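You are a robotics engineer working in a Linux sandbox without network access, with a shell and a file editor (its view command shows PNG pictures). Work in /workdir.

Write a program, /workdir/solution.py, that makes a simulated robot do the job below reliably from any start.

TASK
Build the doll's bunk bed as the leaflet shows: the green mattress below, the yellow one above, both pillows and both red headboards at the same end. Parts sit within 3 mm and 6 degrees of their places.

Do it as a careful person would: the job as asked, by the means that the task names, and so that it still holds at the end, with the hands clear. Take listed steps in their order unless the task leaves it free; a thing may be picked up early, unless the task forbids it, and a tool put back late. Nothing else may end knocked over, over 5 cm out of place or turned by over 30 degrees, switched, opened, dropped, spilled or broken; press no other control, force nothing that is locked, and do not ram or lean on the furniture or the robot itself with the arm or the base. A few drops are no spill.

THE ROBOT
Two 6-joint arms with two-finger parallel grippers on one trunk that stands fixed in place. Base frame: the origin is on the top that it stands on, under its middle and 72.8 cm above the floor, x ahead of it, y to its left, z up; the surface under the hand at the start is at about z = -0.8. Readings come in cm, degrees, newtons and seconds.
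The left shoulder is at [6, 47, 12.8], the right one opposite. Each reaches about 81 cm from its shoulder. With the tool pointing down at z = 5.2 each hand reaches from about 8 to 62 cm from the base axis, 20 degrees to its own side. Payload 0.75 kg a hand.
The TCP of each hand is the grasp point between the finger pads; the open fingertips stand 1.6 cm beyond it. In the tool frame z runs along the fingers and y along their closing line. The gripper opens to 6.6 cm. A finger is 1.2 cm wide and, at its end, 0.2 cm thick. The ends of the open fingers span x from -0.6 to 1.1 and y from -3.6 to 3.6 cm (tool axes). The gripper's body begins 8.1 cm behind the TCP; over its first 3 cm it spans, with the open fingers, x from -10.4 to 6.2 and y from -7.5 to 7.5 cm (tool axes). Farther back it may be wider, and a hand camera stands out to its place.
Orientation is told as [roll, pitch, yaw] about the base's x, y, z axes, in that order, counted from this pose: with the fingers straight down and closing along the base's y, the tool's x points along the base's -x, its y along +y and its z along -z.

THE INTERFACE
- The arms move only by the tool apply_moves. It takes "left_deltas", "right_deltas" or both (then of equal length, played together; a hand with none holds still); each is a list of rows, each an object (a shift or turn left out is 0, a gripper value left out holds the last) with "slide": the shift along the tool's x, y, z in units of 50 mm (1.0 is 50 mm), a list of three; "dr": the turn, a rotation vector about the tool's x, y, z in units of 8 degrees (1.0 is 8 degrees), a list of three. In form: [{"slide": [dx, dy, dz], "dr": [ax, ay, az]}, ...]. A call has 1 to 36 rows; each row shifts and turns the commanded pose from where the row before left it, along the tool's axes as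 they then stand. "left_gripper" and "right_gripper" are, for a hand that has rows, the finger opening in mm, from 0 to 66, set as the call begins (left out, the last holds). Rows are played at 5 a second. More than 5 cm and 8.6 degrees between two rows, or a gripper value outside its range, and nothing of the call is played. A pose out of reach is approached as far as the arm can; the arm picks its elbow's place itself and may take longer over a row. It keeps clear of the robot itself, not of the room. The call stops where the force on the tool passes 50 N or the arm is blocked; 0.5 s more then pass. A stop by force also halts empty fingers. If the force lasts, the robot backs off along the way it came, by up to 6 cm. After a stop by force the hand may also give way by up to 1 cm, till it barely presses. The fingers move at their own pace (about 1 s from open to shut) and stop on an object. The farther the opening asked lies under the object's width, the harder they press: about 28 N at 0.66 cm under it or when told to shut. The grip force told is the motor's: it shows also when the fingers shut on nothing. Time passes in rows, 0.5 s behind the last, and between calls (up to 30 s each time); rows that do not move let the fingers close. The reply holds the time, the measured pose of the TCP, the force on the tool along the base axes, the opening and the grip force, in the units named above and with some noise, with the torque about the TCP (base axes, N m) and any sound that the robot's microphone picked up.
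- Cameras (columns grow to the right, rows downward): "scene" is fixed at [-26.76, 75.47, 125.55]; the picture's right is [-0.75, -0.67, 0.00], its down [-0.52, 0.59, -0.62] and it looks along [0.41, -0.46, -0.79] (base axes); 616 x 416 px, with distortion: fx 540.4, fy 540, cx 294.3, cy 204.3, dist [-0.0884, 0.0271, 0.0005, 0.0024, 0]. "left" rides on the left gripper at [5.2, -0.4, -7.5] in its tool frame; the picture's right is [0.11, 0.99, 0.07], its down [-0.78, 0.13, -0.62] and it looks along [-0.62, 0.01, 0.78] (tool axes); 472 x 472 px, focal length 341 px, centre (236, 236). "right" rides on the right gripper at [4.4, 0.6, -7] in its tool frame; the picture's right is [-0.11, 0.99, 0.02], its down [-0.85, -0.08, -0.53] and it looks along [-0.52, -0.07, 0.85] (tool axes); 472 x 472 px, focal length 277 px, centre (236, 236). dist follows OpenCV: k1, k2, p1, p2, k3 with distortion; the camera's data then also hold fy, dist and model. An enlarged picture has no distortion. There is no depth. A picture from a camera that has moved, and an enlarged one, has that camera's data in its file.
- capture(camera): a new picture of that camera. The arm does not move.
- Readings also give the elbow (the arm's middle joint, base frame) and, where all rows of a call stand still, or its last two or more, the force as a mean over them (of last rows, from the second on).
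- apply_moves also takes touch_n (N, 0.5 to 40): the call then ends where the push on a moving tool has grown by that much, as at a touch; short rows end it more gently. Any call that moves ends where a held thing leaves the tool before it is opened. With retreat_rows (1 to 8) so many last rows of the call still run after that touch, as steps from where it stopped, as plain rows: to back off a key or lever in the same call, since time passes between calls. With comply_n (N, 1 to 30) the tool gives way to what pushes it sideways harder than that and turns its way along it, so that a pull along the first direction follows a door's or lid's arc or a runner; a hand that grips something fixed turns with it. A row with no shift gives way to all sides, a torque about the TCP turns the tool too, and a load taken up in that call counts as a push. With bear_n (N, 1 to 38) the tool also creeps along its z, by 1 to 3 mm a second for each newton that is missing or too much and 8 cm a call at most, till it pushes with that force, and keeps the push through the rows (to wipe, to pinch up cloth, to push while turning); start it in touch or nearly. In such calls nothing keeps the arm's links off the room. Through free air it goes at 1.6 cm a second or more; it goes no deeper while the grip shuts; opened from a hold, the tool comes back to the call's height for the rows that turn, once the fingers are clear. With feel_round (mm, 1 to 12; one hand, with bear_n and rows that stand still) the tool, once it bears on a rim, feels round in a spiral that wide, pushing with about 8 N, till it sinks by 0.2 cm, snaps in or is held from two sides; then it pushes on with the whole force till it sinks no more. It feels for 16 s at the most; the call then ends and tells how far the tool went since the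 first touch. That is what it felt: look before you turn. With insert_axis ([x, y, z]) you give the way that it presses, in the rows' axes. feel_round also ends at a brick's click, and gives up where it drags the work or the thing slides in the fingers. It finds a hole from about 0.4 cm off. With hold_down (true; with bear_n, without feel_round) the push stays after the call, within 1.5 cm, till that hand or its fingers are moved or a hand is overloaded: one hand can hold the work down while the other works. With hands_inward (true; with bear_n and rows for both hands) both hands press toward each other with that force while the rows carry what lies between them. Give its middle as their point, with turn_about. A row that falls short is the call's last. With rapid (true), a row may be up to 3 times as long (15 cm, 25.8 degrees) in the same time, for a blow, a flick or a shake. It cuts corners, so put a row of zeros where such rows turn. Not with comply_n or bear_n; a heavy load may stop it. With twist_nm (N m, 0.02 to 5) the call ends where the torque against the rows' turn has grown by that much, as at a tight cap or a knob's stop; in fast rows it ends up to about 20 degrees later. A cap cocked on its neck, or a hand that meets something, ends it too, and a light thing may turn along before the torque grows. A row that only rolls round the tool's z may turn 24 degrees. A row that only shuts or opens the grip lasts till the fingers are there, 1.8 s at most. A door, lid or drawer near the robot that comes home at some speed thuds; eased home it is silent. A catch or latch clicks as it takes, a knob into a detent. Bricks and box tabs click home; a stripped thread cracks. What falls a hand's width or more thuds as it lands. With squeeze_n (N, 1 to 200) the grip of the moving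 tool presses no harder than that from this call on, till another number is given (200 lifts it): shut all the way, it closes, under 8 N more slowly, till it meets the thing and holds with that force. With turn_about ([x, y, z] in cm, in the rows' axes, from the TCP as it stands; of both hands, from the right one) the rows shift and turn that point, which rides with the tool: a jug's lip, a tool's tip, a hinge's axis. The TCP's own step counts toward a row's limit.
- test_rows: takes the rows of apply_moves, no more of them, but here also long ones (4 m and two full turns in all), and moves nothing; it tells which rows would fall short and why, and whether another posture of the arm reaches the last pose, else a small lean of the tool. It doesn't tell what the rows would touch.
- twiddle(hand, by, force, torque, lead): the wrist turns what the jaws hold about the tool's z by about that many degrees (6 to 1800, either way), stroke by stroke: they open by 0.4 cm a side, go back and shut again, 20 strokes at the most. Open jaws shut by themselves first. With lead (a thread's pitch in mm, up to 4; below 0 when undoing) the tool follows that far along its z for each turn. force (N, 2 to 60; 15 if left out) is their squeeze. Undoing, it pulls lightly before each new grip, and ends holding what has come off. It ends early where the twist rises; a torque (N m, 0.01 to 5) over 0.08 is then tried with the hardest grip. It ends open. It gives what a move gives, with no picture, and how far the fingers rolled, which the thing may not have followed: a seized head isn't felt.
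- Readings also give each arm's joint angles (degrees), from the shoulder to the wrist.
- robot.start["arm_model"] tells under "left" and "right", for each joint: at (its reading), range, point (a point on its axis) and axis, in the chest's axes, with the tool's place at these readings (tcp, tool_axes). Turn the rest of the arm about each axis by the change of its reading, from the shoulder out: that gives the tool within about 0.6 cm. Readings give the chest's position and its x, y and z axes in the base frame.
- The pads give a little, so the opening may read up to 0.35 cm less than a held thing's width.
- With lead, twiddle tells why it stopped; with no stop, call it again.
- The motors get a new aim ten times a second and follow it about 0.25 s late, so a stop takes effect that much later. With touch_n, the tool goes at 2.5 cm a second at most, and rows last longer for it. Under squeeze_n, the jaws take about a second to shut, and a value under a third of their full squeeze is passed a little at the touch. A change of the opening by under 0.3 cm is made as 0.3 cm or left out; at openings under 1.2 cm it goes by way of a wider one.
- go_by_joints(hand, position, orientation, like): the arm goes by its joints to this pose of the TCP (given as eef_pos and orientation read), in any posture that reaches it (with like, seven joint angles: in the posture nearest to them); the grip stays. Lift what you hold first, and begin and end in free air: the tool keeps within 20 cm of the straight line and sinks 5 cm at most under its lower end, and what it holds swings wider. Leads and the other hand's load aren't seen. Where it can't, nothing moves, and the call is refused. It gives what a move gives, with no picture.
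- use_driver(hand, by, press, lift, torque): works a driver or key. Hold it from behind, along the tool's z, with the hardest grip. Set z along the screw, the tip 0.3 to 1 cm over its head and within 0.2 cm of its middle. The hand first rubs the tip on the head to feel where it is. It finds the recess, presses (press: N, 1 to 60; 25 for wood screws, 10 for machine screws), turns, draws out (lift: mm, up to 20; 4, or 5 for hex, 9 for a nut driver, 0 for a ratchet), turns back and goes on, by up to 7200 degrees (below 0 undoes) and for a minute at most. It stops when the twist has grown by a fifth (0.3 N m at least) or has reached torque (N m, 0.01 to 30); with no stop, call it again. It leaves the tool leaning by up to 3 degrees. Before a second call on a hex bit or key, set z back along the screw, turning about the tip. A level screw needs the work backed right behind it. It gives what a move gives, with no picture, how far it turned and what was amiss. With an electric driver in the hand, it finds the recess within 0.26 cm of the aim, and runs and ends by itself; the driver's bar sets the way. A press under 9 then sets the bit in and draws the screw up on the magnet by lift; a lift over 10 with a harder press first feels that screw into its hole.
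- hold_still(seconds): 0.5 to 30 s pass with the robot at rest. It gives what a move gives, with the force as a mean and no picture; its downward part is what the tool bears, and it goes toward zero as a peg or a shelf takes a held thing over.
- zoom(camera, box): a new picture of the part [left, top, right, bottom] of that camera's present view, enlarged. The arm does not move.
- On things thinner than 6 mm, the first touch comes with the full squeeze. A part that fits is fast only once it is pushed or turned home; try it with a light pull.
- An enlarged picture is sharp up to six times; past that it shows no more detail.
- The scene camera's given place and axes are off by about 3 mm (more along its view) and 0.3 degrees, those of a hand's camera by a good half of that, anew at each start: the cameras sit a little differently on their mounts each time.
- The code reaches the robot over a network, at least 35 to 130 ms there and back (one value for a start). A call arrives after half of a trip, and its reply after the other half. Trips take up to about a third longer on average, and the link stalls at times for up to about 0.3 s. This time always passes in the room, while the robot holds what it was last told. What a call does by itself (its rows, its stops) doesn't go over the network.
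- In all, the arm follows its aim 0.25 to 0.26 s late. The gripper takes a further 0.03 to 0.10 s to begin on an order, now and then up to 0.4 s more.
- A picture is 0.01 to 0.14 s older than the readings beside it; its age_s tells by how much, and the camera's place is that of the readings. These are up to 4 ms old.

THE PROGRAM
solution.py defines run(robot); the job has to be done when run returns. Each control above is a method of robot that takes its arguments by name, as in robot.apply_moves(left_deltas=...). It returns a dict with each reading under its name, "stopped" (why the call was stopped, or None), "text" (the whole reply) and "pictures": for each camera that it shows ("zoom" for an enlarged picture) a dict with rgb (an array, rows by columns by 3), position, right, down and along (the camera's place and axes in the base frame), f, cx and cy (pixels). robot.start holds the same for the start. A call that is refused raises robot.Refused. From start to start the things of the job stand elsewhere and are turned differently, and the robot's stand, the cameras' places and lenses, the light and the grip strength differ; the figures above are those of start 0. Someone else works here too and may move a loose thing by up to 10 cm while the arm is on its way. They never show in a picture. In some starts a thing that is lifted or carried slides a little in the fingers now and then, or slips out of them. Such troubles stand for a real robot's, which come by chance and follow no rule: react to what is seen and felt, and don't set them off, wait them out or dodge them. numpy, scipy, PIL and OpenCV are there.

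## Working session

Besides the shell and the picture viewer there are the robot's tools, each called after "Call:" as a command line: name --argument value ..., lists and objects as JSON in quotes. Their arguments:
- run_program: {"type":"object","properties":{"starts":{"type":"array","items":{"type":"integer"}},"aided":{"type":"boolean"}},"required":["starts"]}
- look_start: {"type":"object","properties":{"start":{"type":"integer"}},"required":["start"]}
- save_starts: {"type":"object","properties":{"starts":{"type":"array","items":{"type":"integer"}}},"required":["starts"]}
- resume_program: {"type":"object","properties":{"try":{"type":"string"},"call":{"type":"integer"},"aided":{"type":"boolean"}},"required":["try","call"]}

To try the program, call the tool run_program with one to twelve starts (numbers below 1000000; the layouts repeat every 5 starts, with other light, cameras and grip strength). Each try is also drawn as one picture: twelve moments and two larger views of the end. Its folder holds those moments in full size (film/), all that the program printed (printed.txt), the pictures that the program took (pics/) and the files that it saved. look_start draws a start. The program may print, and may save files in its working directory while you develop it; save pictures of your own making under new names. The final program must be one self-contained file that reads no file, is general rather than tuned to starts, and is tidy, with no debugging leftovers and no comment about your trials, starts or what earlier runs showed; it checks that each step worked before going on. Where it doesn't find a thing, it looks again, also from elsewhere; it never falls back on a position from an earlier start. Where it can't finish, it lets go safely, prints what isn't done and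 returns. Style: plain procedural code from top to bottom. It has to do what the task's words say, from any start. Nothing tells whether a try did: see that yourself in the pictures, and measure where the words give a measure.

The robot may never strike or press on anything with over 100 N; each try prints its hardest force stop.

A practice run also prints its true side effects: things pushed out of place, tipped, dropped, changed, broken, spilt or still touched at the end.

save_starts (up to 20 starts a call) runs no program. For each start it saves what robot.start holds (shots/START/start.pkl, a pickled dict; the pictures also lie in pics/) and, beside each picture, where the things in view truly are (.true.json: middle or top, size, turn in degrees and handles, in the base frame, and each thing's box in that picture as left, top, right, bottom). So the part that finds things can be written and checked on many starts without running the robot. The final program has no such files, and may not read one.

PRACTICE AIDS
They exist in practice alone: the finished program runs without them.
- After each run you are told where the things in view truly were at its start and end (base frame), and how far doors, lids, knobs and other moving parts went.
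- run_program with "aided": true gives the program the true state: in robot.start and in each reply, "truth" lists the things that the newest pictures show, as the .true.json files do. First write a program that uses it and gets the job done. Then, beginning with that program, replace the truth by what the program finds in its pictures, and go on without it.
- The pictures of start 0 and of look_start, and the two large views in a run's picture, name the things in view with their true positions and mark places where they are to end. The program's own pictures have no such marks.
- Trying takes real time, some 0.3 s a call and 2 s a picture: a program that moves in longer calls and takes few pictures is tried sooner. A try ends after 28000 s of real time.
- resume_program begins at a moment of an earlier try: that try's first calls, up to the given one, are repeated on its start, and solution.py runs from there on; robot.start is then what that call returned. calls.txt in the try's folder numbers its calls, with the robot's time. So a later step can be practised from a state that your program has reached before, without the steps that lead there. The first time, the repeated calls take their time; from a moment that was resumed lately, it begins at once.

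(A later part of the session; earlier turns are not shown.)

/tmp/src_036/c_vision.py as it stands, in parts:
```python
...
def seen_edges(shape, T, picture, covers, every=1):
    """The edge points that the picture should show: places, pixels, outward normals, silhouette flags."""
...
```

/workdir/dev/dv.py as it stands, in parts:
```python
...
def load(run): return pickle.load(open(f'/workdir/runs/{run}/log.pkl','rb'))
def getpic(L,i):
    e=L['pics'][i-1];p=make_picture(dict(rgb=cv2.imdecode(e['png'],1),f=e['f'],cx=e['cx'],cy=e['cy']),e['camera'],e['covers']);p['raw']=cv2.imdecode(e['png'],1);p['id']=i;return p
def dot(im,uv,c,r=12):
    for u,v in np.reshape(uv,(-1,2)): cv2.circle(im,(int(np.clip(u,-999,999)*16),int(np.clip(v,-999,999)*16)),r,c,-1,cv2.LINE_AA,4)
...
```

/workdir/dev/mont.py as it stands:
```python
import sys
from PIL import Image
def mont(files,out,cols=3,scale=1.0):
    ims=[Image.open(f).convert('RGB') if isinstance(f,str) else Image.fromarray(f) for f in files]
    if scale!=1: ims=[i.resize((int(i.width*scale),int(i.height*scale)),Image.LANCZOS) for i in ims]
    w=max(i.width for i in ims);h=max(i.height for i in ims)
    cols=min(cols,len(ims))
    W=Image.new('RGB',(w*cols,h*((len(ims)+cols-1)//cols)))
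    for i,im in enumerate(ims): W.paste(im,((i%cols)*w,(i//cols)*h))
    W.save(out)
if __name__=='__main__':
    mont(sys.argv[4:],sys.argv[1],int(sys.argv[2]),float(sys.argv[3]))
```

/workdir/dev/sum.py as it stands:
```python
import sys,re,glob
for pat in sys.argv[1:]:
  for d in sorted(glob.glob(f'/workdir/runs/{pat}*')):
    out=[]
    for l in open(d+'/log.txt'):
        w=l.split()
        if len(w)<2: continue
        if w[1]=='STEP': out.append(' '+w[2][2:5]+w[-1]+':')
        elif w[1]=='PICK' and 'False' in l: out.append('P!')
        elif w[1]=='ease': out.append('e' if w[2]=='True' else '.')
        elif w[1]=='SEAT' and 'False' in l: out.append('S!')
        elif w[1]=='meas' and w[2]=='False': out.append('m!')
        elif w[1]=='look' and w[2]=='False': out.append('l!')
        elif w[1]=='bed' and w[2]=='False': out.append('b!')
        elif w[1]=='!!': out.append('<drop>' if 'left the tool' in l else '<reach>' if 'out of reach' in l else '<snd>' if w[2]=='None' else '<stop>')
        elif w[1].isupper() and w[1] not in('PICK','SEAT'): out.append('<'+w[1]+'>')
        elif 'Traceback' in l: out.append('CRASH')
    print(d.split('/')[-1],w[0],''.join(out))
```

Call:
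run_program --starts '[51,52,54,55,56,57,58,59]'

```text
start 51: the program ran to its end; ended at 1276 s after 838 calls; force stops 0; side effects: none; picture: runs/036_start51/film.png
truly, at the start (base frame, cm): bed post middle [42.7, 25.9, 5.2], turned -1.0 degrees; bed post middle [42.4, 22.1, 5.2], turned 104.0 degrees; bed post middle [42.1, 18.2, 5.2], turned -67.0 degrees; bed post middle [41.8, 14.4, 5.2], turned -43.0 degrees; upper bunk frame middle [33.8, 21.0, 2.5], turned 84.0 degrees; bed slat middle [19.5, -16.7, 1.3], turned -95.0 degrees; bed slat middle [19.1, -21.5, 1.3], turned 85.0 degrees; bed slat middle [18.7, -26.3, 1.3], turned 85.0 degrees; green mattress middle [22.1, 21.8, 1.5], turned -95.0 degrees; yellow mattress middle [21.5, -34.8, 1.5], turned -5.0 degrees; guard rail middle [32.7, -21.2, 2.5], turned 85.0 degrees; bunk ladder middle [32.7, -33.3, 7.4], turned -95.0 degrees; lower bunk frame middle [24.1, -1.1, 3.1], turned -95.0 degrees; blue work board middle [31.4, -1.7, 0.8], turned -95.0 degrees; leaflet middle [61.0, 34.6, 12.6], turned -95.0 degrees; toy crane jib middle [78.2, -17.4, 13.8], turned to 0.0 degrees (shut 0.0, open 90.0)
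truly, at the end (base frame, cm): bed post middle [27.1, -9.2, 6.8], turned -31.0 degrees; bed post middle [21.1, 7.1, 6.8], turned 70.0 degrees; bed post middle [28.2, 6.6, 6.8], turned -78.0 degrees; bed post middle [20.0, -8.7, 6.8], turned -80.0 degrees; upper bunk frame middle [24.0, -1.0, 12.6], turned -94.0 degrees; green mattress middle [24.1, -1.3, 3.8], turned -94.0 degrees; yellow mattress middle [24.0, -1.2, 12.7], turned -94.0 degrees; guard rail middle [20.7, 1.8, 12.9], turned 86.0 degrees; bunk ladder middle [19.8, -5.1, 7.4], turned -94.0 degrees; lower bunk frame middle [24.1, -1.1, 3.1], turned -94.0 degrees; blue work board middle [31.3, -1.7, 0.8], turned -95.0 degrees
truly, parts that move: toy crane jib turns from 0 (shut) to 90 (open) degrees: 0 at the start, 0 to 0 on the way, 0 at the end; toy till eight key slides from 0 (shut) to 3 (open) mm: -0 at the start, -0 to -0 on the way, -0 at the end; toy crane skip slides from 0 (shut) to 150 (open) mm: -0 at the start, -0 to -0 on the way, -0 at the end

start 52: the program ran to its end; ended at 965 s after 634 calls; force stops 0; side effects: bunk yellow was dropped, not set down; picture: runs/036_start52/film.png
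truly, at the start (base frame, cm): bed post middle [41.7, 30.3, 5.5], turned -162.0 degrees; bed post middle [41.7, 26.3, 5.5], turned 8.0 degrees; bed post middle [41.7, 22.4, 5.5], turned 38.0 degrees; bed post middle [41.7, 18.5, 5.5], turned -100.0 degrees; upper bunk frame middle [33.2, 25.0, 2.8], turned 82.0 degrees; bed slat middle [21.5, -14.9, 1.5], turned 90.0 degrees; bed slat middle [21.5, -19.8, 1.5], turned 139.0 degrees; bed slat middle [21.5, -24.7, 1.5], turned -90.0 degrees; green mattress middle [21.1, 24.4, 1.7], turned -90.0 degrees; yellow mattress middle [24.9, -33.0, 1.7], turned 0.0 degrees; guard rail middle [35.3, -18.3, 2.8], turned 91.0 degrees; bunk ladder middle [36.2, -30.6, 7.7], turned -90.0 degrees; lower bunk frame middle [25.0, 1.3, 3.4], turned -90.0 degrees; blue work board middle [32.3, 1.3, 1.0], turned -90.0 degrees; leaflet middle [59.0, 39.8, 12.8], turned -90.0 degrees
truly, at the end (base frame, cm): bed post middle [21.4, 9.3, 7.1], turned 163.0 degrees; bed post middle [28.6, 9.4, 7.1], turned -21.0 degrees; bed post middle [28.9, -6.7, 7.1], turned 9.0 degrees; bed post middle [21.6, -6.8, 7.1], turned -143.0 degrees; upper bunk frame middle [25.1, 1.3, 13.0], turned -89.0 degrees; green mattress middle [25.3, 1.1, 4.1], turned -89.0 degrees; yellow mattress middle [25.0, 1.2, 13.1], turned -89.0 degrees; guard rail middle [21.5, 3.9, 13.4], turned 91.0 degrees; bunk ladder middle [21.2, -3.2, 7.7], turned -89.0 degrees; lower bunk frame middle [25.1, 1.2, 3.4], turned -89.0 degrees; blue work board middle [32.3, 1.3, 1.0], turned -90.0 degrees
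truly, parts that move: toy till four key slides from 0 (shut) to 3 (open) mm: -0 at the start, -0 to -0 on the way, -0 at the end

start 54: the program ran to its end; ended at 793 s after 523 calls; force stops 0; side effects: none; picture: runs/036_start54/film.png
truly, at the start (base frame, cm): bed post middle [41.8, 31.2, 5.1], turned -72.0 degrees; bed post middle [41.8, 27.3, 5.1], turned 115.0 degrees; bed post middle [41.7, 23.5, 5.1], turned 89.0 degrees; bed post middle [41.7, 19.6, 5.1], turned 108.0 degrees; upper bunk frame middle [32.5, 27.3, 2.4], turned 86.0 degrees; bed slat middle [21.6, -12.8, 1.2], turned 89.0 degrees; bed slat middle [21.1, -16.9, 1.2], turned -87.0 degrees; bed slat middle [21.4, -22.4, 1.2], turned -91.0 degrees; green mattress middle [21.6, 25.7, 1.4], turned -91.0 degrees; yellow mattress middle [24.7, -30.6, 1.4], turned -1.0 degrees; guard rail middle [35.0, -16.4, 2.4], turned 89.0 degrees; bunk ladder middle [35.7, -28.4, 7.3], turned -91.0 degrees; lower bunk frame middle [25.1, 3.0, 3.0], turned -91.0 degrees; blue work board middle [32.3, 2.9, 0.7], turned -91.0 degrees; leaflet middle [59.5, 41.1, 12.5], turned -91.0 degrees
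truly, at the end (base frame, cm): bed post middle [21.5, -4.8, 6.6], turned -123.0 degrees; bed post middle [28.8, 10.8, 6.6], turned 87.0 degrees; bed post middle [21.7, 10.9, 6.6], turned 59.0 degrees; bed post middle [28.6, -4.9, 6.6], turned 95.0 degrees; upper bunk frame middle [25.2, 3.0, 12.4], turned -91.0 degrees; green mattress middle [25.1, 3.0, 3.7], turned -90.0 degrees; yellow mattress middle [25.2, 2.9, 12.6], turned -90.0 degrees; guard rail middle [21.7, 5.6, 12.8], turned 89.0 degrees; bunk ladder middle [21.1, -1.3, 7.3], turned -91.0 degrees; lower bunk frame middle [25.1, 3.0, 3.0], turned -91.0 degrees; blue work board middle [32.3, 2.9, 0.7], turned -91.0 degrees
truly, parts that move: toy crane jib turns from 0 (shut) to 90 (open) degrees: 0 at the start, 0 to 0 on the way, 0 at the end; toy crane crank turns from 0 (shut) to 720 (open) degrees: -0 at the start, -0 to -0 on the way, -0 at the end

start 55: the program ran to its end; ended at 785 s after 528 calls; force stops 0; side effects: none; picture: runs/036_start55/film.png
truly, at the start (base frame, cm): bed post middle [39.1, 31.5, 4.9], turned 72.0 degrees; bed post middle [39.4, 27.8, 4.9], turned 76.0 degrees; bed post middle [39.8, 24.1, 4.9], turned 6.0 degrees; bed post middle [40.1, 20.3, 4.9], turned -174.0 degrees; upper bunk frame middle [30.9, 23.9, 2.3], turned -95.0 degrees; bed slat middle [23.9, -13.3, 1.1], turned 90.0 degrees; bed slat middle [24.4, -17.9, 1.1], turned -55.0 degrees; bed slat middle [24.8, -22.6, 1.1], turned -85.0 degrees; green mattress middle [20.0, 24.1, 1.3], turned -85.0 degrees; yellow mattress middle [28.8, -30.2, 1.3], turned 5.0 degrees; guard rail middle [37.3, -15.3, 2.3], turned 95.0 degrees; bunk ladder middle [39.3, -26.9, 7.0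], turned -85.0 degrees; lower bunk frame middle [25.8, 2.5, 2.9], turned -85.0 degrees; blue work board middle [32.8, 3.1, 0.6], turned -85.0 degrees; leaflet middle [55.8, 43.9, 12.5], turned -85.0 degrees
truly, at the end (base frame, cm): bed post middle [30.0, -4.9, 6.4], turned 28.0 degrees; bed post middle [23.1, -5.5, 6.4], turned 48.0 degrees; bed post middle [28.5, 10.5, 6.4], turned -17.0 degrees; bed post middle [21.6, 9.8, 6.4], turned 163.0 degrees; upper bunk frame middle [25.8, 2.5, 12.1], turned -84.0 degrees; green mattress middle [25.8, 2.4, 3.6], turned -85.0 degrees; yellow mattress middle [25.8, 2.4, 12.2], turned -84.0 degrees; guard rail middle [22.1, 4.6, 12.4], turned 95.0 degrees; bunk ladder middle [22.3, -2.1, 7.0], turned -84.0 degrees; lower bunk frame middle [25.8, 2.5, 2.9], turned -84.0 degrees; blue work board middle [32.8, 3.1, 0.6], turned -85.0 degrees
truly, parts that move: toy crane skip slides from 0 (shut) to 150 (open) mm: -0 at the start, -0 to -0 on the way, -0 at the end

start 56: the program ran to its end; ended at 989 s after 648 calls; force stops 0; side effects: none; picture: runs/036_start56/film.png
truly, at the start (base frame, cm): bed post middle [42.7, 25.9, 5.2], turned -1.0 degrees; bed post middle [42.4, 22.1, 5.2], turned 104.0 degrees; bed post middle [42.1, 18.2, 5.2], turned -67.0 degrees; bed post middle [41.8, 14.4, 5.2], turned -43.0 degrees; upper bunk frame middle [33.8, 21.0, 2.5], turned 84.0 degrees; bed slat middle [19.5, -16.7, 1.3], turned -95.0 degrees; bed slat middle [19.1, -21.5, 1.3], turned 85.0 degrees; bed slat middle [18.7, -26.3, 1.3], turned 85.0 degrees; green mattress middle [22.1, 21.8, 1.5], turned -95.0 degrees; yellow mattress middle [21.5, -34.8, 1.5], turned -5.0 degrees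; guard rail middle [32.7, -21.2, 2.5], turned 85.0 degrees; bunk ladder middle [32.7, -33.3, 7.4], turned -95.0 degrees; lower bunk frame middle [24.1, -1.1, 3.1], turned -95.0 degrees; blue work board middle [31.4, -1.7, 0.8], turned -95.0 degrees; leaflet middle [61.0, 34.6, 12.6], turned -95.0 degrees
truly, at the end (base frame, cm): bed post middle [26.5, -9.7, 6.8], turned -32.0 degrees; bed post middle [20.9, 6.7, 6.8], turned 71.0 degrees; bed post middle [19.3, -9.0, 6.8], turned -95.0 degrees; bed post middle [28.0, 6.0, 6.8], turned -95.0 degrees; upper bunk frame middle [23.7, -1.5, 12.6], turned -96.0 degrees; green mattress middle [23.7, -1.5, 3.8], turned -95.0 degrees; yellow mattress middle [23.6, -1.6, 12.7], turned -95.0 degrees; guard rail middle [20.4, 1.4, 12.9], turned 85.0 degrees; bunk ladder middle [19.3, -5.5, 7.4], turned -96.0 degrees; lower bunk frame middle [23.7, -1.5, 3.1], turned -96.0 degrees; blue work board middle [31.4, -1.7, 0.8], turned -95.0 degrees
truly, parts that move: toy crane jib turns from 0 (shut) to 90 (open) degrees: 0 at the start, 0 to 0 on the way, 0 at the end; toy crane skip slides from 0 (shut) to 150 (open) mm: -0 at the start, -0 to -0 on the way, -0 at the end

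start 57: the program ran to its end; ended at 808 s after 542 calls; force stops 0; side effects: none; picture: runs/036_start57/film.png
truly, at the start (base frame, cm): bed post middle [41.7, 30.2, 5.5], turned -162.0 degrees; bed post middle [41.7, 26.3, 5.5], turned 8.0 degrees; bed post middle [41.7, 22.4, 5.5], turned 38.0 degrees; bed post middle [41.7, 18.5, 5.5], turned -100.0 degrees; upper bunk frame middle [33.2, 25.0, 2.8], turned 82.0 degrees; bed slat middle [21.5, -14.9, 1.5], turned 90.0 degrees; bed slat middle [21.5, -19.8, 1.5], turned 139.0 degrees; bed slat middle [21.5, -24.7, 1.5], turned -90.0 degrees; green mattress middle [21.1, 24.4, 1.7], turned -90.0 degrees; yellow mattress middle [24.9, -33.0, 1.7], turned 0.0 degrees; guard rail middle [35.3, -18.3, 2.8], turned 91.0 degrees; bunk ladder middle [36.2, -30.6, 7.7], turned -90.0 degrees; lower bunk frame middle [25.0, 1.3, 3.4], turned -90.0 degrees; blue work board middle [32.3, 1.3, 1.0], turned -90.0 degrees; leaflet middle [59.1, 39.8, 12.8], turned -90.0 degrees
truly, at the end (base frame, cm): bed post middle [21.4, 9.4, 7.1], turned 157.0 degrees; bed post middle [28.7, 9.3, 7.1], turned -23.0 degrees; bed post middle [21.4, -6.7, 7.1], turned 9.0 degrees; bed post middle [28.6, -6.8, 7.1], turned -131.0 degrees; upper bunk frame middle [25.1, 1.3, 13.0], turned -90.0 degrees; green mattress middle [25.0, 1.2, 4.1], turned -90.0 degrees; yellow mattress middle [25.0, 1.2, 13.1], turned -90.0 degrees; guard rail middle [21.4, 3.9, 13.4], turned 90.0 degrees; bunk ladder middle [21.0, -3.2, 7.7], turned -90.0 degrees; lower bunk frame middle [25.0, 1.3, 3.4], turned -90.0 degrees; blue work board middle [32.3, 1.3, 1.0], turned -90.0 degrees

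start 58: the program ran to its end; ended at 985 s after 618 calls; force stops 0; side effects: none; picture: runs/036_start58/film.png
truly, at the start (base frame, cm): bed post middle [40.6, 27.5, 5.7], turned 180.0 degrees; bed post middle [40.3, 23.8, 5.7], turned 103.0 degrees; bed post middle [40.1, 20.0, 5.7], turned -134.0 degrees; bed post middle [39.9, 16.2, 5.7], turned -3.0 degrees; upper bunk frame middle [33.2, 21.2, 3.0], turned 93.0 degrees; bed slat middle [18.7, -14.7, 1.8], turned 87.0 degrees; bed slat middle [18.4, -19.4, 1.8], turned -93.0 degrees; bed slat middle [16.8, -24.5, 1.8], turned -82.0 degrees; green mattress middle [20.4, 23.0, 2.0], turned -93.0 degrees; yellow mattress middle [21.0, -32.3, 2.0], turned -3.0 degrees; guard rail middle [31.7, -18.8, 3.0], turned 87.0 degrees; bunk ladder middle [31.9, -30.6, 7.8], turned -93.0 degrees; lower bunk frame middle [22.9, 0.7, 3.6], turned -93.0 degrees; blue work board middle [30.0, 0.3, 1.4], turned -93.0 degrees; leaflet middle [58.9, 37.1, 13.2], turned -93.0 degrees; toy crane jib middle [72.2, -4.5, 14.4], turned to 0.0 degrees (shut 0.0, open 90.0)
truly, at the end (base frame, cm): bed post middle [26.1, -7.5, 7.2], turned 138.0 degrees; bed post middle [19.9, 8.4, 7.2], turned 71.0 degrees; bed post middle [26.9, 8.0, 7.2], turned -147.0 degrees; bed post middle [19.1, -7.1, 7.2], turned -41.0 degrees; upper bunk frame middle [23.0, 0.5, 12.8], turned -93.0 degrees; green mattress middle [23.0, 0.3, 4.3], turned -93.0 degrees; yellow mattress middle [23.0, 0.4, 13.0], turned -93.0 degrees; guard rail middle [19.7, 3.1, 13.2], turned 87.0 degrees; bunk ladder middle [18.9, -3.6, 7.8], turned -93.0 degrees; lower bunk frame middle [23.0, 0.4, 3.6], turned -93.0 degrees; blue work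 board middle [30.0, 0.0, 1.4], turned -93.0 degrees
truly, parts that move: toy crane jib turns from 0 (shut) to 90 (open) degrees: 0 at the start, 0 to 0 on the way, 0 at the end; toy crane skip slides from 0 (shut) to 150 (open) mm: -0 at the start, -0 to -0 on the way, -0 at the end

start 59: the program ran to its end; ended at 812 s after 539 calls; force stops 0; side effects: none; picture: runs/036_start59/film.png
truly, at the start (base frame, cm): bed post middle [41.8, 31.2, 5.1], turned -72.0 degrees; bed post middle [41.8, 27.3, 5.1], turned 115.0 degrees; bed post middle [41.7, 23.5, 5.1], turned 89.0 degrees; bed post middle [41.7, 19.6, 5.1], turned 108.0 degrees; upper bunk frame middle [32.5, 27.3, 2.4], turned 86.0 degrees; bed slat middle [21.6, -12.8, 1.2], turned 89.0 degrees; bed slat middle [21.1, -16.9, 1.2], turned -87.0 degrees; bed slat middle [21.4, -22.4, 1.2], turned -91.0 degrees; green mattress middle [21.6, 25.7, 1.4], turned -91.0 degrees; yellow mattress middle [24.7, -30.6, 1.4], turned -1.0 degrees; guard rail middle [35.0, -16.4, 2.4], turned 89.0 degrees; bunk ladder middle [35.8, -28.4, 7.3], turned -91.0 degrees; lower bunk frame middle [25.1, 3.0, 3.0], turned -91.0 degrees; blue work board middle [32.3, 2.9, 0.7], turned -91.0 degrees; leaflet middle [59.5, 41.1, 12.5], turned -91.0 degrees; toy crane jib middle [76.2, 1.2, 13.7], turned to 0.0 degrees (shut 0.0, open 90.0)
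truly, at the end (base frame, cm): bed post middle [21.5, -4.8, 6.6], turned -123.0 degrees; bed post middle [28.8, 10.9, 6.6], turned 87.0 degrees; bed post middle [21.7, 11.0, 6.6], turned 58.0 degrees; bed post middle [28.6, -4.9, 6.6], turned 78.0 degrees; upper bunk frame middle [25.1, 3.1, 12.4], turned -91.0 degrees; green mattress middle [25.1, 3.1, 3.7], turned -91.0 degrees; yellow mattress middle [25.0, 3.0, 12.6], turned -91.0 degrees; guard rail middle [21.6, 5.6, 12.8], turned 89.0 degrees; bunk ladder middle [21.1, -1.2, 7.3], turned -91.0 degrees; lower bunk frame middle [25.1, 3.1, 3.0], turned -91.0 degrees; blue work board middle [32.3, 2.9, 0.7], turned -91.0 degrees
truly, parts that move: toy crane jib turns from 0 (shut) to 90 (open) degrees: 0 at the start, 0 to 0 on the way, 0 at the end
```

```bash
cd /workdir; python3 dev/sum.py 036; awk "/STEP \('yellow/,/STEP \('guard/" runs/036_start52/log.txt | cut -c1-200 | head -70
```

```text
036_start51 [1642/142]  gre69:e pos102:e pos140:e pos176:e pos212:e upp248:e sla290:.e sla340:e sla380:e yel418:e<drop> gua451:........................<PUTBACK> gua755:e lad793:<FORGET>l!P! lad795:e
036_start52 [1195/91]  gre68:<drop>e pos104:e pos147:e pos186:e pos224:e upp262:P! upp280:e sla324:...e.e sla424:e sla464:.e yel515:e gua554:e lad595:e
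036_start54 [967/85]  gre68:<drop>e pos103:e pos140:e pos177:e pos215:e upp254:e sla298:e sla336:e sla374:e yel412:<drop>e gua446:e lad483:e
036_start55 [1003/103]  gre76:e pos109:e pos147:e pos184:e pos220:e upp259:e sla301:e sla341:e sla380:e yel417:<drop>e gua451:e lad489:e
036_start56 [1299/106]  gre71:<drop>e pos104:e pos142:e pos180:e pos219:e upp260:ee sla317:e sla358:e sla398:eeeeeee yel536:e gua568:e lad606:e
036_start57 [997/87]  gre67:e pos100:e pos136:e pos174:e pos211:e upp248:e sla292:.ee sla354:e sla393:e yel430:<drop>e gua463:e lad500:e
036_start58 [1210/118]  gre74:e pos106:e pos148:e pos186:e pos227:e upp265:e sla310:e sla349:..ee sla425:<FORGET>l!P! sla428:.e yel494:e<drop> gua528:.e lad579:e
036_start59 [1003/85]  gre67:e pos101:e pos138:e pos176:e pos216:e upp252:e sla295:e sla334:.e sla382:e yel421:<drop>e<drop> gua455:e lad497:e
[965/78] STEP ('yellow mattress', 'upper frame', (0, 0, -0.8)) call 515
[965/78] plan yellow mattress (1.09, 'right', 'lean', -5) [36 -86 130 2 48 -150]
[973/78]     move r [24.5 -33 16.1] [24.5 -33 6.3] miss [-0.02 0.06 -0.25] [-0.2 0.2 -0.1] F [0.4, 0.1, 2.9] t 804.6
[973/78]   look True #232:0.94,0.94,0.47 [0.03 -0.05 0.09 1.49 -0.73 -0.31]
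[974/78]     move r [24.4 -32.8 5.4] miss [0.01 0.02 0.04] [-0.1 0 0.1] F [-2.1, -2.5, 1.3] t 806.1
[976/78]     move r [24.2 -32.8 2.9] miss [-0.07 -0.04 0.07] [0 0.2 -0.2] F [1.0, 0.3, 4.1] t 808.3
[978/78]     grip 5.17 5.2 5.9
[980/78]     move r [24 -32.9 6.3] miss [-0.19 -0.04 0.09] [0.3 0 0.2] F [0.3, 0.4, -5.2] t 812.9
[980/78] PICK yellow mattress True 5.2
[988/78]     move r [23.8 -32.9 17.6] [25.1 1.9 17.6] miss [0.05 -0.19 -0.07] [-0.1 0.1 0] F [-3.2, -10.9, -3.3] t 821.0
[993/80]   meas True 5.2 #234:0,0.87 n29:0.77 d [0.1 0 0.4 -0.3 -0.2 0] off [-0.3 0.02 3.84 0.75 -0.36 0.08] reg [-0.03 0.01 0]
[996/80]     move r [25.1 2 18] [25.1 2 16.2] miss [-0.05 0.04 0.01] [-0.3 -0.2 -0.1] F [4.8, 12.2, 2.2] t 825.3
[1000/82]   meas True 5.2 #238:46,0.88 n29:0.82 d [0 0 0 -0.2 0.3 0] off [0.03 0.08 2.53 0.42 0.87 -0.05] reg [-0.02 0.01 0]
[1004/82]     move r [25.1 2 17.6] [25.1 2 15.8] miss [0 0.05 0.46] [0.2 -0.1 0.1] F [3.6, 8.9, 2.6] t 830.0
[1008/82]     move r [25.1 2 14.4] miss [-0.07 0 -0.3] [-0.3 0.3 -0.1] F [4.6, 12.4, 1.9] t 832.8
[1008/82]   ease True draws 2 [0.07 -0.01 1.59] [0.07 -0.08 0.06] end [-0.02 0.08 -0.55]
[1036/82]     grip 6.27 5.41 0.1
[1041/82]     grip 5.36 5.3 5.9
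[1046/82]     move r [25.1 1.7 17.5] miss [0.09 -0.03 -0.43] [-0.2 0.1 -0.2] F [-0.1, -0.1, -4.0] t 848.4
[1048/82]   bed True #244:0.86 [0.01 0.05 0 0 0 -0.02]
[1051/82]     move r [25.2 1.6 21] miss [0.14 -0.01 -0.41] [0 0.3 -0.2] F [-3.8, -12.2, -5.5] t 851.1
[1053/82]     grip 6.6 6.6 0.1
[1055/83] SEAT yellow mattress True #242:0.00,0.46,0.31 [0.03 0.09 -0.07 -0.39 0.07 0.24]
[1055/83] STEP ('guard rail', 'upper frame', (2.6, 3.7, 0)) call 554
```

```bash
cd /workdir && for s in 51 52 54 55 56 57 58 59; do echo -n "$s: "; grep "    grip" runs/036_start$s/log.txt | awk '$3>0 && $3<6.5 {printf "%s/%s ", $3,$4}'; echo; done; awk "/call 451/,/call 793/" runs/036_start51/log.txt | grep -v '   move' | cut -d' ' -f2- | cut -c1-170 | (head -22; echo ...; tail -12)
```

```text
51: 5.04/5.11 6.14/6.1 3.74/3.7 3.74/3.7 3.74/3.78 3.74/3.7 3.74/3.74 2.42/2.41 4.12/4.12 2.42/2.39 5.04/5.17 6.14/6.17 3.35/3.35 1.65/1.62 4.23/4.24 
52: 5.17/5.07 6.27/6.26 3.77/3.81 3.77/3.81 3.77/3.81 3.77/3.81 4.34/4.28 3.77/3.77 2.46/2.45 3.5/3.54 4.16/4.15 2.46/2.45 5.17/5.2 6.27/5.41 5.36/5.3 1.68/1.67 4.31/4.28 
54: 5.09/4.98 6.19/6.17 3.75/3.8 3.75/3.8 3.75/3.8 3.75/3.8 3.75/3.73 2.43/2.41 3.5/3.5 4.13/4.12 2.43/2.41 5.09/5.05 6.19/6.14 1.66/1.65 4.26/4.22 
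55: 4.97/5.0 6.07/6.09 3.72/3.77 3.72/3.74 3.72/3.74 3.72/3.77 3.72/3.71 2.39/2.35 3.5/3.47 4.09/4.05 2.39/2.35 4.97/4.9 6.07/6.09 1.64/1.6 4.18/4.15 
56: 5.09/5.05 6.19/6.23 3.75/3.8 3.75/3.77 3.75/3.8 3.75/3.8 3.75/3.74 2.44/2.41 3.5/3.51 4.14/4.12 2.44/2.41 5.09/5.02 6.19/6.21 1.66/1.62 4.27/4.23 
57: 5.2/5.16 6.3/6.28 3.78/3.84 3.78/3.8 3.78/3.8 3.78/3.8 3.78/3.76 2.47/2.44 3.5/3.52 4.17/4.12 2.47/2.44 5.2/5.2 6.3/6.32 1.68/1.64 4.33/4.32 
58: 4.95/5.02 6.05/6.02 3.71/3.78 3.71/3.78 3.71/3.78 3.71/3.78 3.71/3.71 2.39/2.37 3.5/3.46 4.09/4.06 2.39/2.37 4.95/5.06 6.05/6.05 1.64/1.6 4.17/4.16 
59: 5.09/5.13 6.19/6.23 3.75/3.69 3.75/3.72 3.75/3.8 3.75/3.8 3.75/3.72 2.44/2.39 4.14/4.1 2.44/2.39 5.09/5.24 6.19/6.19 1.66/1.63 4.27/4.26 
STEP ('guard rail', 'upper frame', (2.6, 3.7, 0)) call 451
plan guard rail (0.21, 'right', 'lean', -5) [45 -68 102 -2 53 -36]
  look True #219:0.92,0.92 [0.03 -0.16 -0.09 0.91 0.31 0.33]
    grip 0 0.85 33.0
PICK guard rail True 0.85
  meas True 0.85 #221:47,0.81 n29:0.69 d [0.3 0.2 0.4 1.3 -1 -0.3] off [-0.15 0.09 3.31 -1.17 -0.96 0.24] reg [0.05 -0.03 -0.06]
  meas True 0.85 #225:66,0.79 n1:0.69 d [0 0 0 0.8 0.1 0.5] off [0.02 0.03 2.36 -0.86 -0.47 -0.61] reg [0.04 0 -0.06]
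  ease False draws 4 [-0.01 -0.02 1.39] [0.02 -0.01 1.05] [0.02 -0.01 1.05] end [0.02 -0.01 1.05]
  meas True 0.85 #229:81,0.78 n1:0.71 d [0 0.1 -0.1 0.2 -0.3 -0.6] off [0.04 0.12 1.86 -0.1 -0.03 0.56] reg [0.04 -0.04 -0.13]
  ease False draws 1 [0.01 0.03 1.34] [0.04 0.04 1.12] [0.04 0.04 1.11] end [0.04 0.04 1.11]
  meas True 0.85 #233:79,0.78 n1:0.69 d [0 0 0 0.2 0 0] off [-0.05 0.11 1.73 -0.03 -0.03 -0.05] reg [0.06 -0.06 -0.16]
  ease False draws 2 [-0.03 0 1.36] [-0.01 -0.01 1.12] [0 -0.02 1.11] end [0 -0.02 1.11]
  meas True 0.85 #237:83,0.77 n1:0.69 d [0 0 0 -0.2 0.1 0] off [-0.01 -0.07 1.76 0.21 0.3 0.02] reg [0.05 -0.07 -0.14]
  ease False draws 3 [0.01 -0.04 1.46] [-0.02 -0.03 1.11] [-0.02 -0.03 1.11] end [-0.02 -0.03 1.11]
  meas True 0.85 #241:80,0.78 n1:0.71 d [0 0 0 0.1 0.2 0] off [-0.02 0.09 1.75 0.06 0.05 -0.03] reg [0.05 -0.07 -0.15]
  ease False draws 6 [0.01 0.02 1.49] [-0.04 0.06 1.13] [-0.04 0.06 1.13] end [-0.04 0.06 1.13]
  meas True 0.85 #245:80,0.76 n29:0.70 d [0 0 0 -0.1 -0.2 0] off [0.01 0.05 1.86 0.15 -0.39 -0.15] reg [0.06 -0.08 -0.16]
  ease False draws 2 [-0.01 0.02 1.52] [0.03 0.01 1.54] [0.03 0.01 1.54] end [0.03 0.01 1.54]
  meas True 0.85 #249:84,0.80 n29:0.71 d [0.1 0 0.4 1.6 0.2 0] off [-0.16 -0.11 2.94 -1.76 0.13 -0.38] reg [0.1 -0.06 -0.11]
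  meas True 0.85 #253:81,0.77 n29:0.66 d [0 0 0 0.4 0 -0.2] off [-0.06 0.1 1.84 -0.23 -0.3 -0.01] reg [0.08 -0.07 -0.14]
  ease False draws 2 [-0.03 -0.03 1.45] [-0.04 0.07 1.09] [-0.04 0.08 1.08] end [-0.04 0.08 1.08]
  meas True 0.85 #257:66,0.76 n29:0.67 d [0 0 0 0 -0.1 0.1] off [0.11 0.1 1.71 0.45 -0.2 0.12] reg [0.11 -0.03 -0.18]
...
plan guard rail (0.21, 'right', 'lean', -5) [44 -68 101 -1 54 -37]
  look True #333:0.93,0.93 [-0.04 -0.14 0.04 -2.57 0.33 0.03]
    grip 0 0.85 33.6
PICK guard rail True 0.85
  meas True 0.85 #335:53,0.83 n29:0.68 d [0.2 0.1 0 0.8 -1.3 0] off [-0.13 0.03 3.59 -0.9 -1.25 -0.36] reg [-0.01 -0.05 -0.1]
  meas True 0.85 #339:57,0.83 n1:0.71 d [0 0.1 -0.1 1.1 -0.4 -0.2] off [0.11 0.06 2.44 -1.29 -0.98 0.22] reg [-0.01 -0.08 -0.17]
  ease True draws 4 [0 0 1.31] [0.02 -0.02 0.47] end [0 -0.05 0]
  meas True 0.85 #343:86,0.82 n1:0.70 d [0 0 0 0 0.3 0.1] off [-0.03 -0.08 -0.01 0.07 0.24 -0.24] reg [-0.01 -0.03 -0.13]
    grip 1.65 1.62 0.0
    grip 6.6 6.57 0.1
SEAT guard rail True #347:0.67,0.79,0.79 [-0.02 -0.06 -0.08 -0.19 0.09 -0.01]
STEP ('ladder', 'upper frame', (-4.5, 4.78, 0)) call 793
```

```bash
cd /workdir && awk "/call 755/,/call 795/" runs/036_start51/log.txt | grep -v '   move' | cut -d' ' -f2- | cut -c1-170; grep -A6 "call 795" runs/036_start51/log.txt | cut -c1-170; grep "spot ladder" runs/036_start51/log.txt | head -2;  echo; awk "/call 398/,/call 536/" runs/036_start56/log.txt | grep -v '   move' | cut -d' ' -f2- | cut -c1-170; echo; awk "/call 425/,/call 494/" runs/036_start58/log.txt | head -12 | cut -c1-170
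```

```text
STEP ('guard rail', 'upper frame', (2.6, 3.7, 0)) call 755
plan guard rail (0.21, 'right', 'lean', -5) [44 -68 101 -1 54 -37]
  look True #333:0.93,0.93 [-0.04 -0.14 0.04 -2.57 0.33 0.03]
    grip 0 0.85 33.6
PICK guard rail True 0.85
  meas True 0.85 #335:53,0.83 n29:0.68 d [0.2 0.1 0 0.8 -1.3 0] off [-0.13 0.03 3.59 -0.9 -1.25 -0.36] reg [-0.01 -0.05 -0.1]
  meas True 0.85 #339:57,0.83 n1:0.71 d [0 0.1 -0.1 1.1 -0.4 -0.2] off [0.11 0.06 2.44 -1.29 -0.98 0.22] reg [-0.01 -0.08 -0.17]
  ease True draws 4 [0 0 1.31] [0.02 -0.02 0.47] end [0 -0.05 0]
  meas True 0.85 #343:86,0.82 n1:0.70 d [0 0 0 0 0.3 0.1] off [-0.03 -0.08 -0.01 0.07 0.24 -0.24] reg [-0.01 -0.03 -0.13]
    grip 1.65 1.62 0.0
    grip 6.6 6.57 0.1
SEAT guard rail True #347:0.67,0.79,0.79 [-0.02 -0.06 -0.08 -0.19 0.09 -0.01]
STEP ('ladder', 'upper frame', (-4.5, 4.78, 0)) call 793
plan ladder (1.46, 'right', 'lean', -5) [22 -87 104 2 74 -43]
FORGET ladder [33.39 -34.88 12.11]
  look False #351:0.03,0.05,0.02,0.02,0.02 [0 0 0 0 0 0]
PICK ladder False 6.57
STEP ('ladder', 'upper frame', (-4.5, 4.78, 0)) call 795
[1534/125] STEP ('ladder', 'upper frame', (-4.5, 4.78, 0)) call 795
[1538/125]     move r [33.7 -34.9 30.1] [30.7 -35.1 30.1] miss [-0.03 -0.04 0.02] [-0.3 0.1 0.1] F [5.9, 2.9, 3.3] t 1199.1
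[1560/139] spot ladder #353:0.31,0.29,0.31,0.81,0.65 -> [32.5 -33.2 12.2 2.5 2.8 85.4]
[1560/139] plan ladder (1.38, 'right', 'lean', -5) [27 -83 100 0 81 -144]
[1568/139]     move r [33 -33.2 30.1] [33 -33.2 18] miss [0.02 -0.12 0.11] [-0.1 0 -0.4] F [0.9, -0.3, 3.9] t 1223.2
[1568/139]   look True #354:0.84,0.84,0.68 [0.02 -0.03 -0.16 -0.08 -0.22 0.02]
[1569/139]     move r [32.9 -33.2 16.9] miss [0 0.08 0.06] [0.2 -0.1 0.3] F [1.0, -1.1, 4.3] t 1224.8
[170/29] spot ladder #23:0.30,0.30,0.26,0.70,0.46 -> [33.4 -34.9 12.1 -0.3 4.3 -21.2]
[1560/139] spot ladder #353:0.31,0.29,0.31,0.81,0.65 -> [32.5 -33.2 12.2 2.5 2.8 85.4]

STEP ('slat', 'upper frame', (-5, 0, -1.2)) call 398
plan slat (3.67, 'right', 'lean', -30) [86 -68 115 -45 52 125]
  look True #192:0.90,0.90 [0.01 0.01 0.33 -1.33 0.43 0.13]
    grip 0 1.62 32.8
PICK slat True 1.62
  meas True 1.62 #194:86,0.86 n1:0.82 d [0 0 0 -0.1 0.1 0.5] off [0.19 -0.12 4.35 0.06 -12.42 -0.26] reg [-0.01 0 -0.02]
  meas True 1.62 #198:81,0.81 n1:0.79 d [0 0 0 -0.9 -0.1 0.5] off [0.19 -0.02 2.49 -0.05 -12.98 -0.08] reg [0.01 0.01 0]
  ease True draws 5 [-0.07 0.01 1.88] [-0.11 -0.01 1.1] [-0.11 -0.04 0.22] end [0.16 -0.06 0.35]
  meas True 1.62 #202:66,0.81 n1:0.78 d [0 0 -0.1 0.5 0.2 -0.5] off [0.08 0.03 0.47 -0.06 -5.09 0.08] reg [0.01 0.02 -0.01]
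  meas True 1.62 #206:86,0.79 n1:0.81 d [-0.1 0 0.1 -0.6 0.3 0.6] off [0.06 -0.1 2.41 0.28 -12.72 0.15] reg [0.01 0.02 0]
  ease True draws 2 [-0.01 -0.01 1.86] [0.03 -0.03 1.11] [0.03 -0.01 0.22] end [0.26 -0.04 0.37]
  bed True #212:0.72 [-0.17 0 0 0 0 0.35]
  meas True 1.62 #210:63,0.72 n1:0.87 d [0 0 -0.1 0.6 0.3 -0.5] off [0.26 0.07 0.48 -0.12 -5.34 0.16] reg [0.02 0.02 -0.01]
  bed True #216:0.83 [0.18 0 0 0 0 -0.38]
  meas True 1.62 #214:88,0.83 n1:0.81 d [0 0 0.1 -0.5 0.3 0.5] off [-0.02 -0.13 2.53 0.36 -12.88 0.51] reg [0.01 0 -0.01]
  ease True draws 2 [0 0 1.95] [-0.03 0.06 0.98] [-0.07 0.05 0.28] end [0.2 0.05 0.35]
  meas True 1.62 #218:82,0.84 n1:0.87 d [0 0 -0.1 0.3 0.3 -0.3] off [0.07 0.08 0.45 0.05 -5.55 0.12] reg [0 -0.02 -0.01]
  meas True 1.62 #222:84,0.82 n1:0.81 d [-0.1 0 0 -0.6 0.2 0.4] off [0.06 -0.18 2.44 0.05 -12.56 -0.05] reg [0.01 0.01 -0.03]
  ease True draws 3 [0 0.05 1.94] [-0.02 0.11 1.05] [-0.04 0.08 0.25] end [0.2 -0.04 0.38]
  meas True 1.62 #226:79,0.82 n1:0.89 d [0.1 0 -0.1 0.1 -0.1 -0.3] off [0.16 0.1 0.46 -0.25 -5.74 -0.2] reg [-0.01 -0.03 0]
  bed True #232:0.83 [0.05 0 0 0 0 -0.19]
  meas True 1.62 #230:88,0.83 n1:0.80 d [-0.1 0 0.1 -0.1 0.4 0.4] off [0.03 -0.17 2.43 0.47 -12.23 -0.12] reg [-0.02 -0.01 -0.01]
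  ease True draws 2 [-0.01 0 1.99] [0.01 0.1 1.06] [-0.02 0.13 0.2] end [0.25 0.01 0.34]
  bed True #236:0.82 [-0.06 0 0 0 0 0.17]
  meas True 1.62 #234:78,0.82 n1:0.87 d [0 0 -0.1 0.2 0.1 -0.4] off [0.06 0.1 0.45 -0.05 -5.72 0.25] reg [-0.01 -0.01 -0.02]
  meas True 1.62 #238:88,0.81 n1:0.79 d [-0.1 0 0.1 -0.4 0.3 0.5] off [0.17 -0.1 2.45 0.33 -12.56 -0.01] reg [0 0.01 -0.01]
  ease True draws 6 [0.04 0.05 1.85] [0.02 0.11 0.94] [0.01 0.06 0.23] end [0.18 -0.01 0.37]
  bed True #244:0.76 [-0.18 -0.04 0 0 0 0.45]
  meas True 1.62 #242:68,0.76 n1:0.88 d [0 0 -0.1 0.6 0.1 -0.5] off [0.26 0.09 0.48 -0.06 -5.49 -0.22] reg [0.02 0.02 0]
  bed True #248:0.86 [0.18 0.02 0 0 0 -0.42]
  meas True 1.62 #246:84,0.86 n1:0.81 d [0 0 0 0.2 0.2 -0.1] off [-0.07 -0.1 4.04 0.07 -11.64 0.39] reg [0.01 0 -0.03]
  meas True 1.62 #250:85,0.84 n1:0.80 d [0 0 0 -0.7 0.1 0.5] off [0.22 -0.05 2.58 0.19 -13.09 0.02] reg [-0.02 0 -0.01]
  ease True draws 5 [-0.05 -0.02 1.93] [-0.06 0.03 1.02] [-0.1 0.08 0.22] end [0.15 0.09 -0.01]
  bed True #256:0.69 [-0.06 0.1 0 0 0 0.16]
  meas True 1.62 #254:76,0.69 n1:0.82 d [0 0 -0.1 0.3 0.1 -0.6] off [-0.01 0.14 0.12 0.24 -4.63 0.35] reg [0.02 0 0.01]
    grip 2.44 2.41 0.0
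    grip 6.6 6.55 0.2
  bed True #260:0.83 [0.04 -0.04 0 0 0 -0.05]
SEAT slat True #258:0.89,0.87,0.86 [0 0.12 0.05 -0.06 -1.87 -0.03]
STEP ('yellow mattress', 'upper frame', (0, 0, -0.8)) call 536

[836/91] STEP ('slat', 'upper frame', (-5, 0, -1.2)) call 425
[836/91] plan slat (8.39, 'right', 'lean', -50) [5 -76 134 66 49 -143]
[844/91]     move r [22.4 0.3 17.6] [22.4 -33.6 17.6] [30.1 -33.6 17.6] [30.1 -33.6 5.5] miss [0.01 -0.02 0.07] [-0.2 0.2 0.1] F [1.0, -1.2, 3.3] t 696.1
[845/92] FORGET slat [30.38 -30.34 1.92]
[845/92]   look False #203:0.62,0.41,0.44,0.40,0.47 [0 0 0 0 0 0]
[845/92] PICK slat False 6.56
[845/92] STEP ('slat', 'upper frame', (-5, 0, -1.2)) call 428
[852/92]     move r [30.1 -33.6 30.7] [27 -30.3 30.7] miss [0.04 -0.08 0.05] [-0.3 0.1 0] F [-2.6, -2.2, -2.5] t 706.1
[859/95] spot slat #205:0.41,0.39,0.06,0.31,0.50 ->
[863/95]     move r [28.8 -38.9 30.7] [28.8 -38.9 29.5] miss [0.11 -0.18 0.05] [-0.1 -0.1 0] F [5.6, 2.0, 4.6] t 714.2
[873/100] spot slat #207:0.47,0.47,0.46,0.47,0.33 #208:0.55,0.54,0.53,0.52,0.35 #209:0.07,0.09,0.10,0.09,0.78 #210:0.07,0.12,0.07,0.10,0.20 ->
[878/100]     move r [28.9 -39.1 30.7] [15.3 -21.3 30.7] miss [0.02 0.01 -0.03] [0 -0.1 0.1] F [-1.1, -4.3, -5.1] t 725.3
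```

```bash
cd /workdir
grep -n "spot slat" runs/036_start58/log.txt | cut -c1-260 | head -3; python3 dev/dv.py 036_start51 4 1 233 234 343 344
```

```text
50:[220/44] spot slat #26:0.91,0.91,0.91,0.91,0.91 #27:0.47,0.47,0.48,0.50,0.67 #28:0.07,0.15,0.11,0.13,0.90 #29:0.15,0.12,0.08,0.16,0.37 #30:0.43,0.23,0.22,0.23,0.45 #31:0.45,0.21,0.19,0.23,0.57 -> [18.2 -19.1 1.6 -0.1 0.2 87.2] [16.6 -24.3 1.6 -1.3 3 97.9]
52:[234/50] spot slat #33:0.44,0.52,0.45,0.52,0.52 #34:0.15,0.13,0.13,0.15,0.70 -> [30.4 -30.3 1.9 -3.9 -2 -3.3]
292:[859/95] spot slat #205:0.41,0.39,0.06,0.31,0.50 ->
```

View /workdir/pics/m.png

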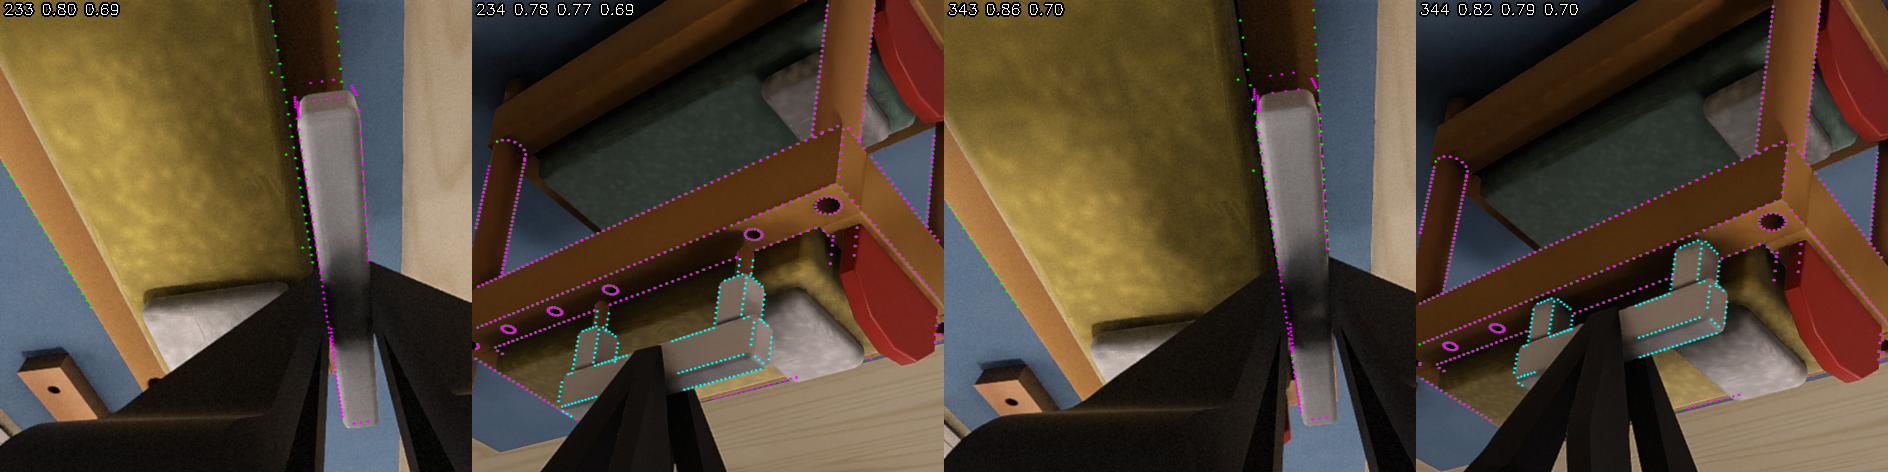

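```bash
cd /workdir && cat > dev/a.py <<'EOF'
from dv import *
L=load('036_start51'); ims=[]
for i,box in ((234,(70,200,330,460)),(233,(190,0,450,260)),(343,(190,0,450,260))):
    p=getpic(L,i); last={}
    for f in L['pics'][i-1]['fits']: last[id(f['shape'])]=f
    k=2.3; im=cv2.resize(p['raw'][box[1]:box[3],box[0]:box[2]],None,fx=k,fy=k,interpolation=cv2.INTER_CUBIC); im=(255*(im/255)**0.55).astype(np.uint8)
    for f,c in zip(list(last.values())[-2:],[(0,255,0),(255,0,255)]):
        p['camera']=f['camera']; dot(im,(seen_edges(f['shape'],f['T'],p,f['covers'])[1]-box[:2]+.5)*k-.5,c,12)
    ims.append(im)
mont(ims,'/workdir/pics/m2.png',3,1)
EOF
cd dev; python3 a.py; cd ..; python3 dev/dv.py 036_start58 4 0.9 21 27 32 34;  awk "/call 451/,/call 755/" runs/036_start51/log.txt | grep -E 'ease' | sed -E 's/.*draws [0-9]+ //' | awk -F'[][]' '{printf "[%s] ", $4}'
```

```text
[0.02 -0.01 1.05] [0.04 0.04 1.12] [-0.01 -0.01 1.12] [-0.02 -0.03 1.11] [-0.04 0.06 1.13] [0.03 0.01 1.54] [-0.04 0.07 1.09] [0.03 0.01 1.1] [0.06 0 1.1] [0.04 0 1.13] [0.02 -0.02 1.13] [-0.05 0.02 1.15] [0.02 -0.04 1.08] [0.14 0.01 1.11] [0.08 -0.02 1.11] [0.03 -0.05 1.06] [-0.03 0.06 1.08] [0.04 0.01 1.11] [0.04 0 1.11] [0.12 0.01 1.14] [0 0.06 1.14] [0.03 0 1.09] [0 0 1.12] [0.04 0.01 1.12] 
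```

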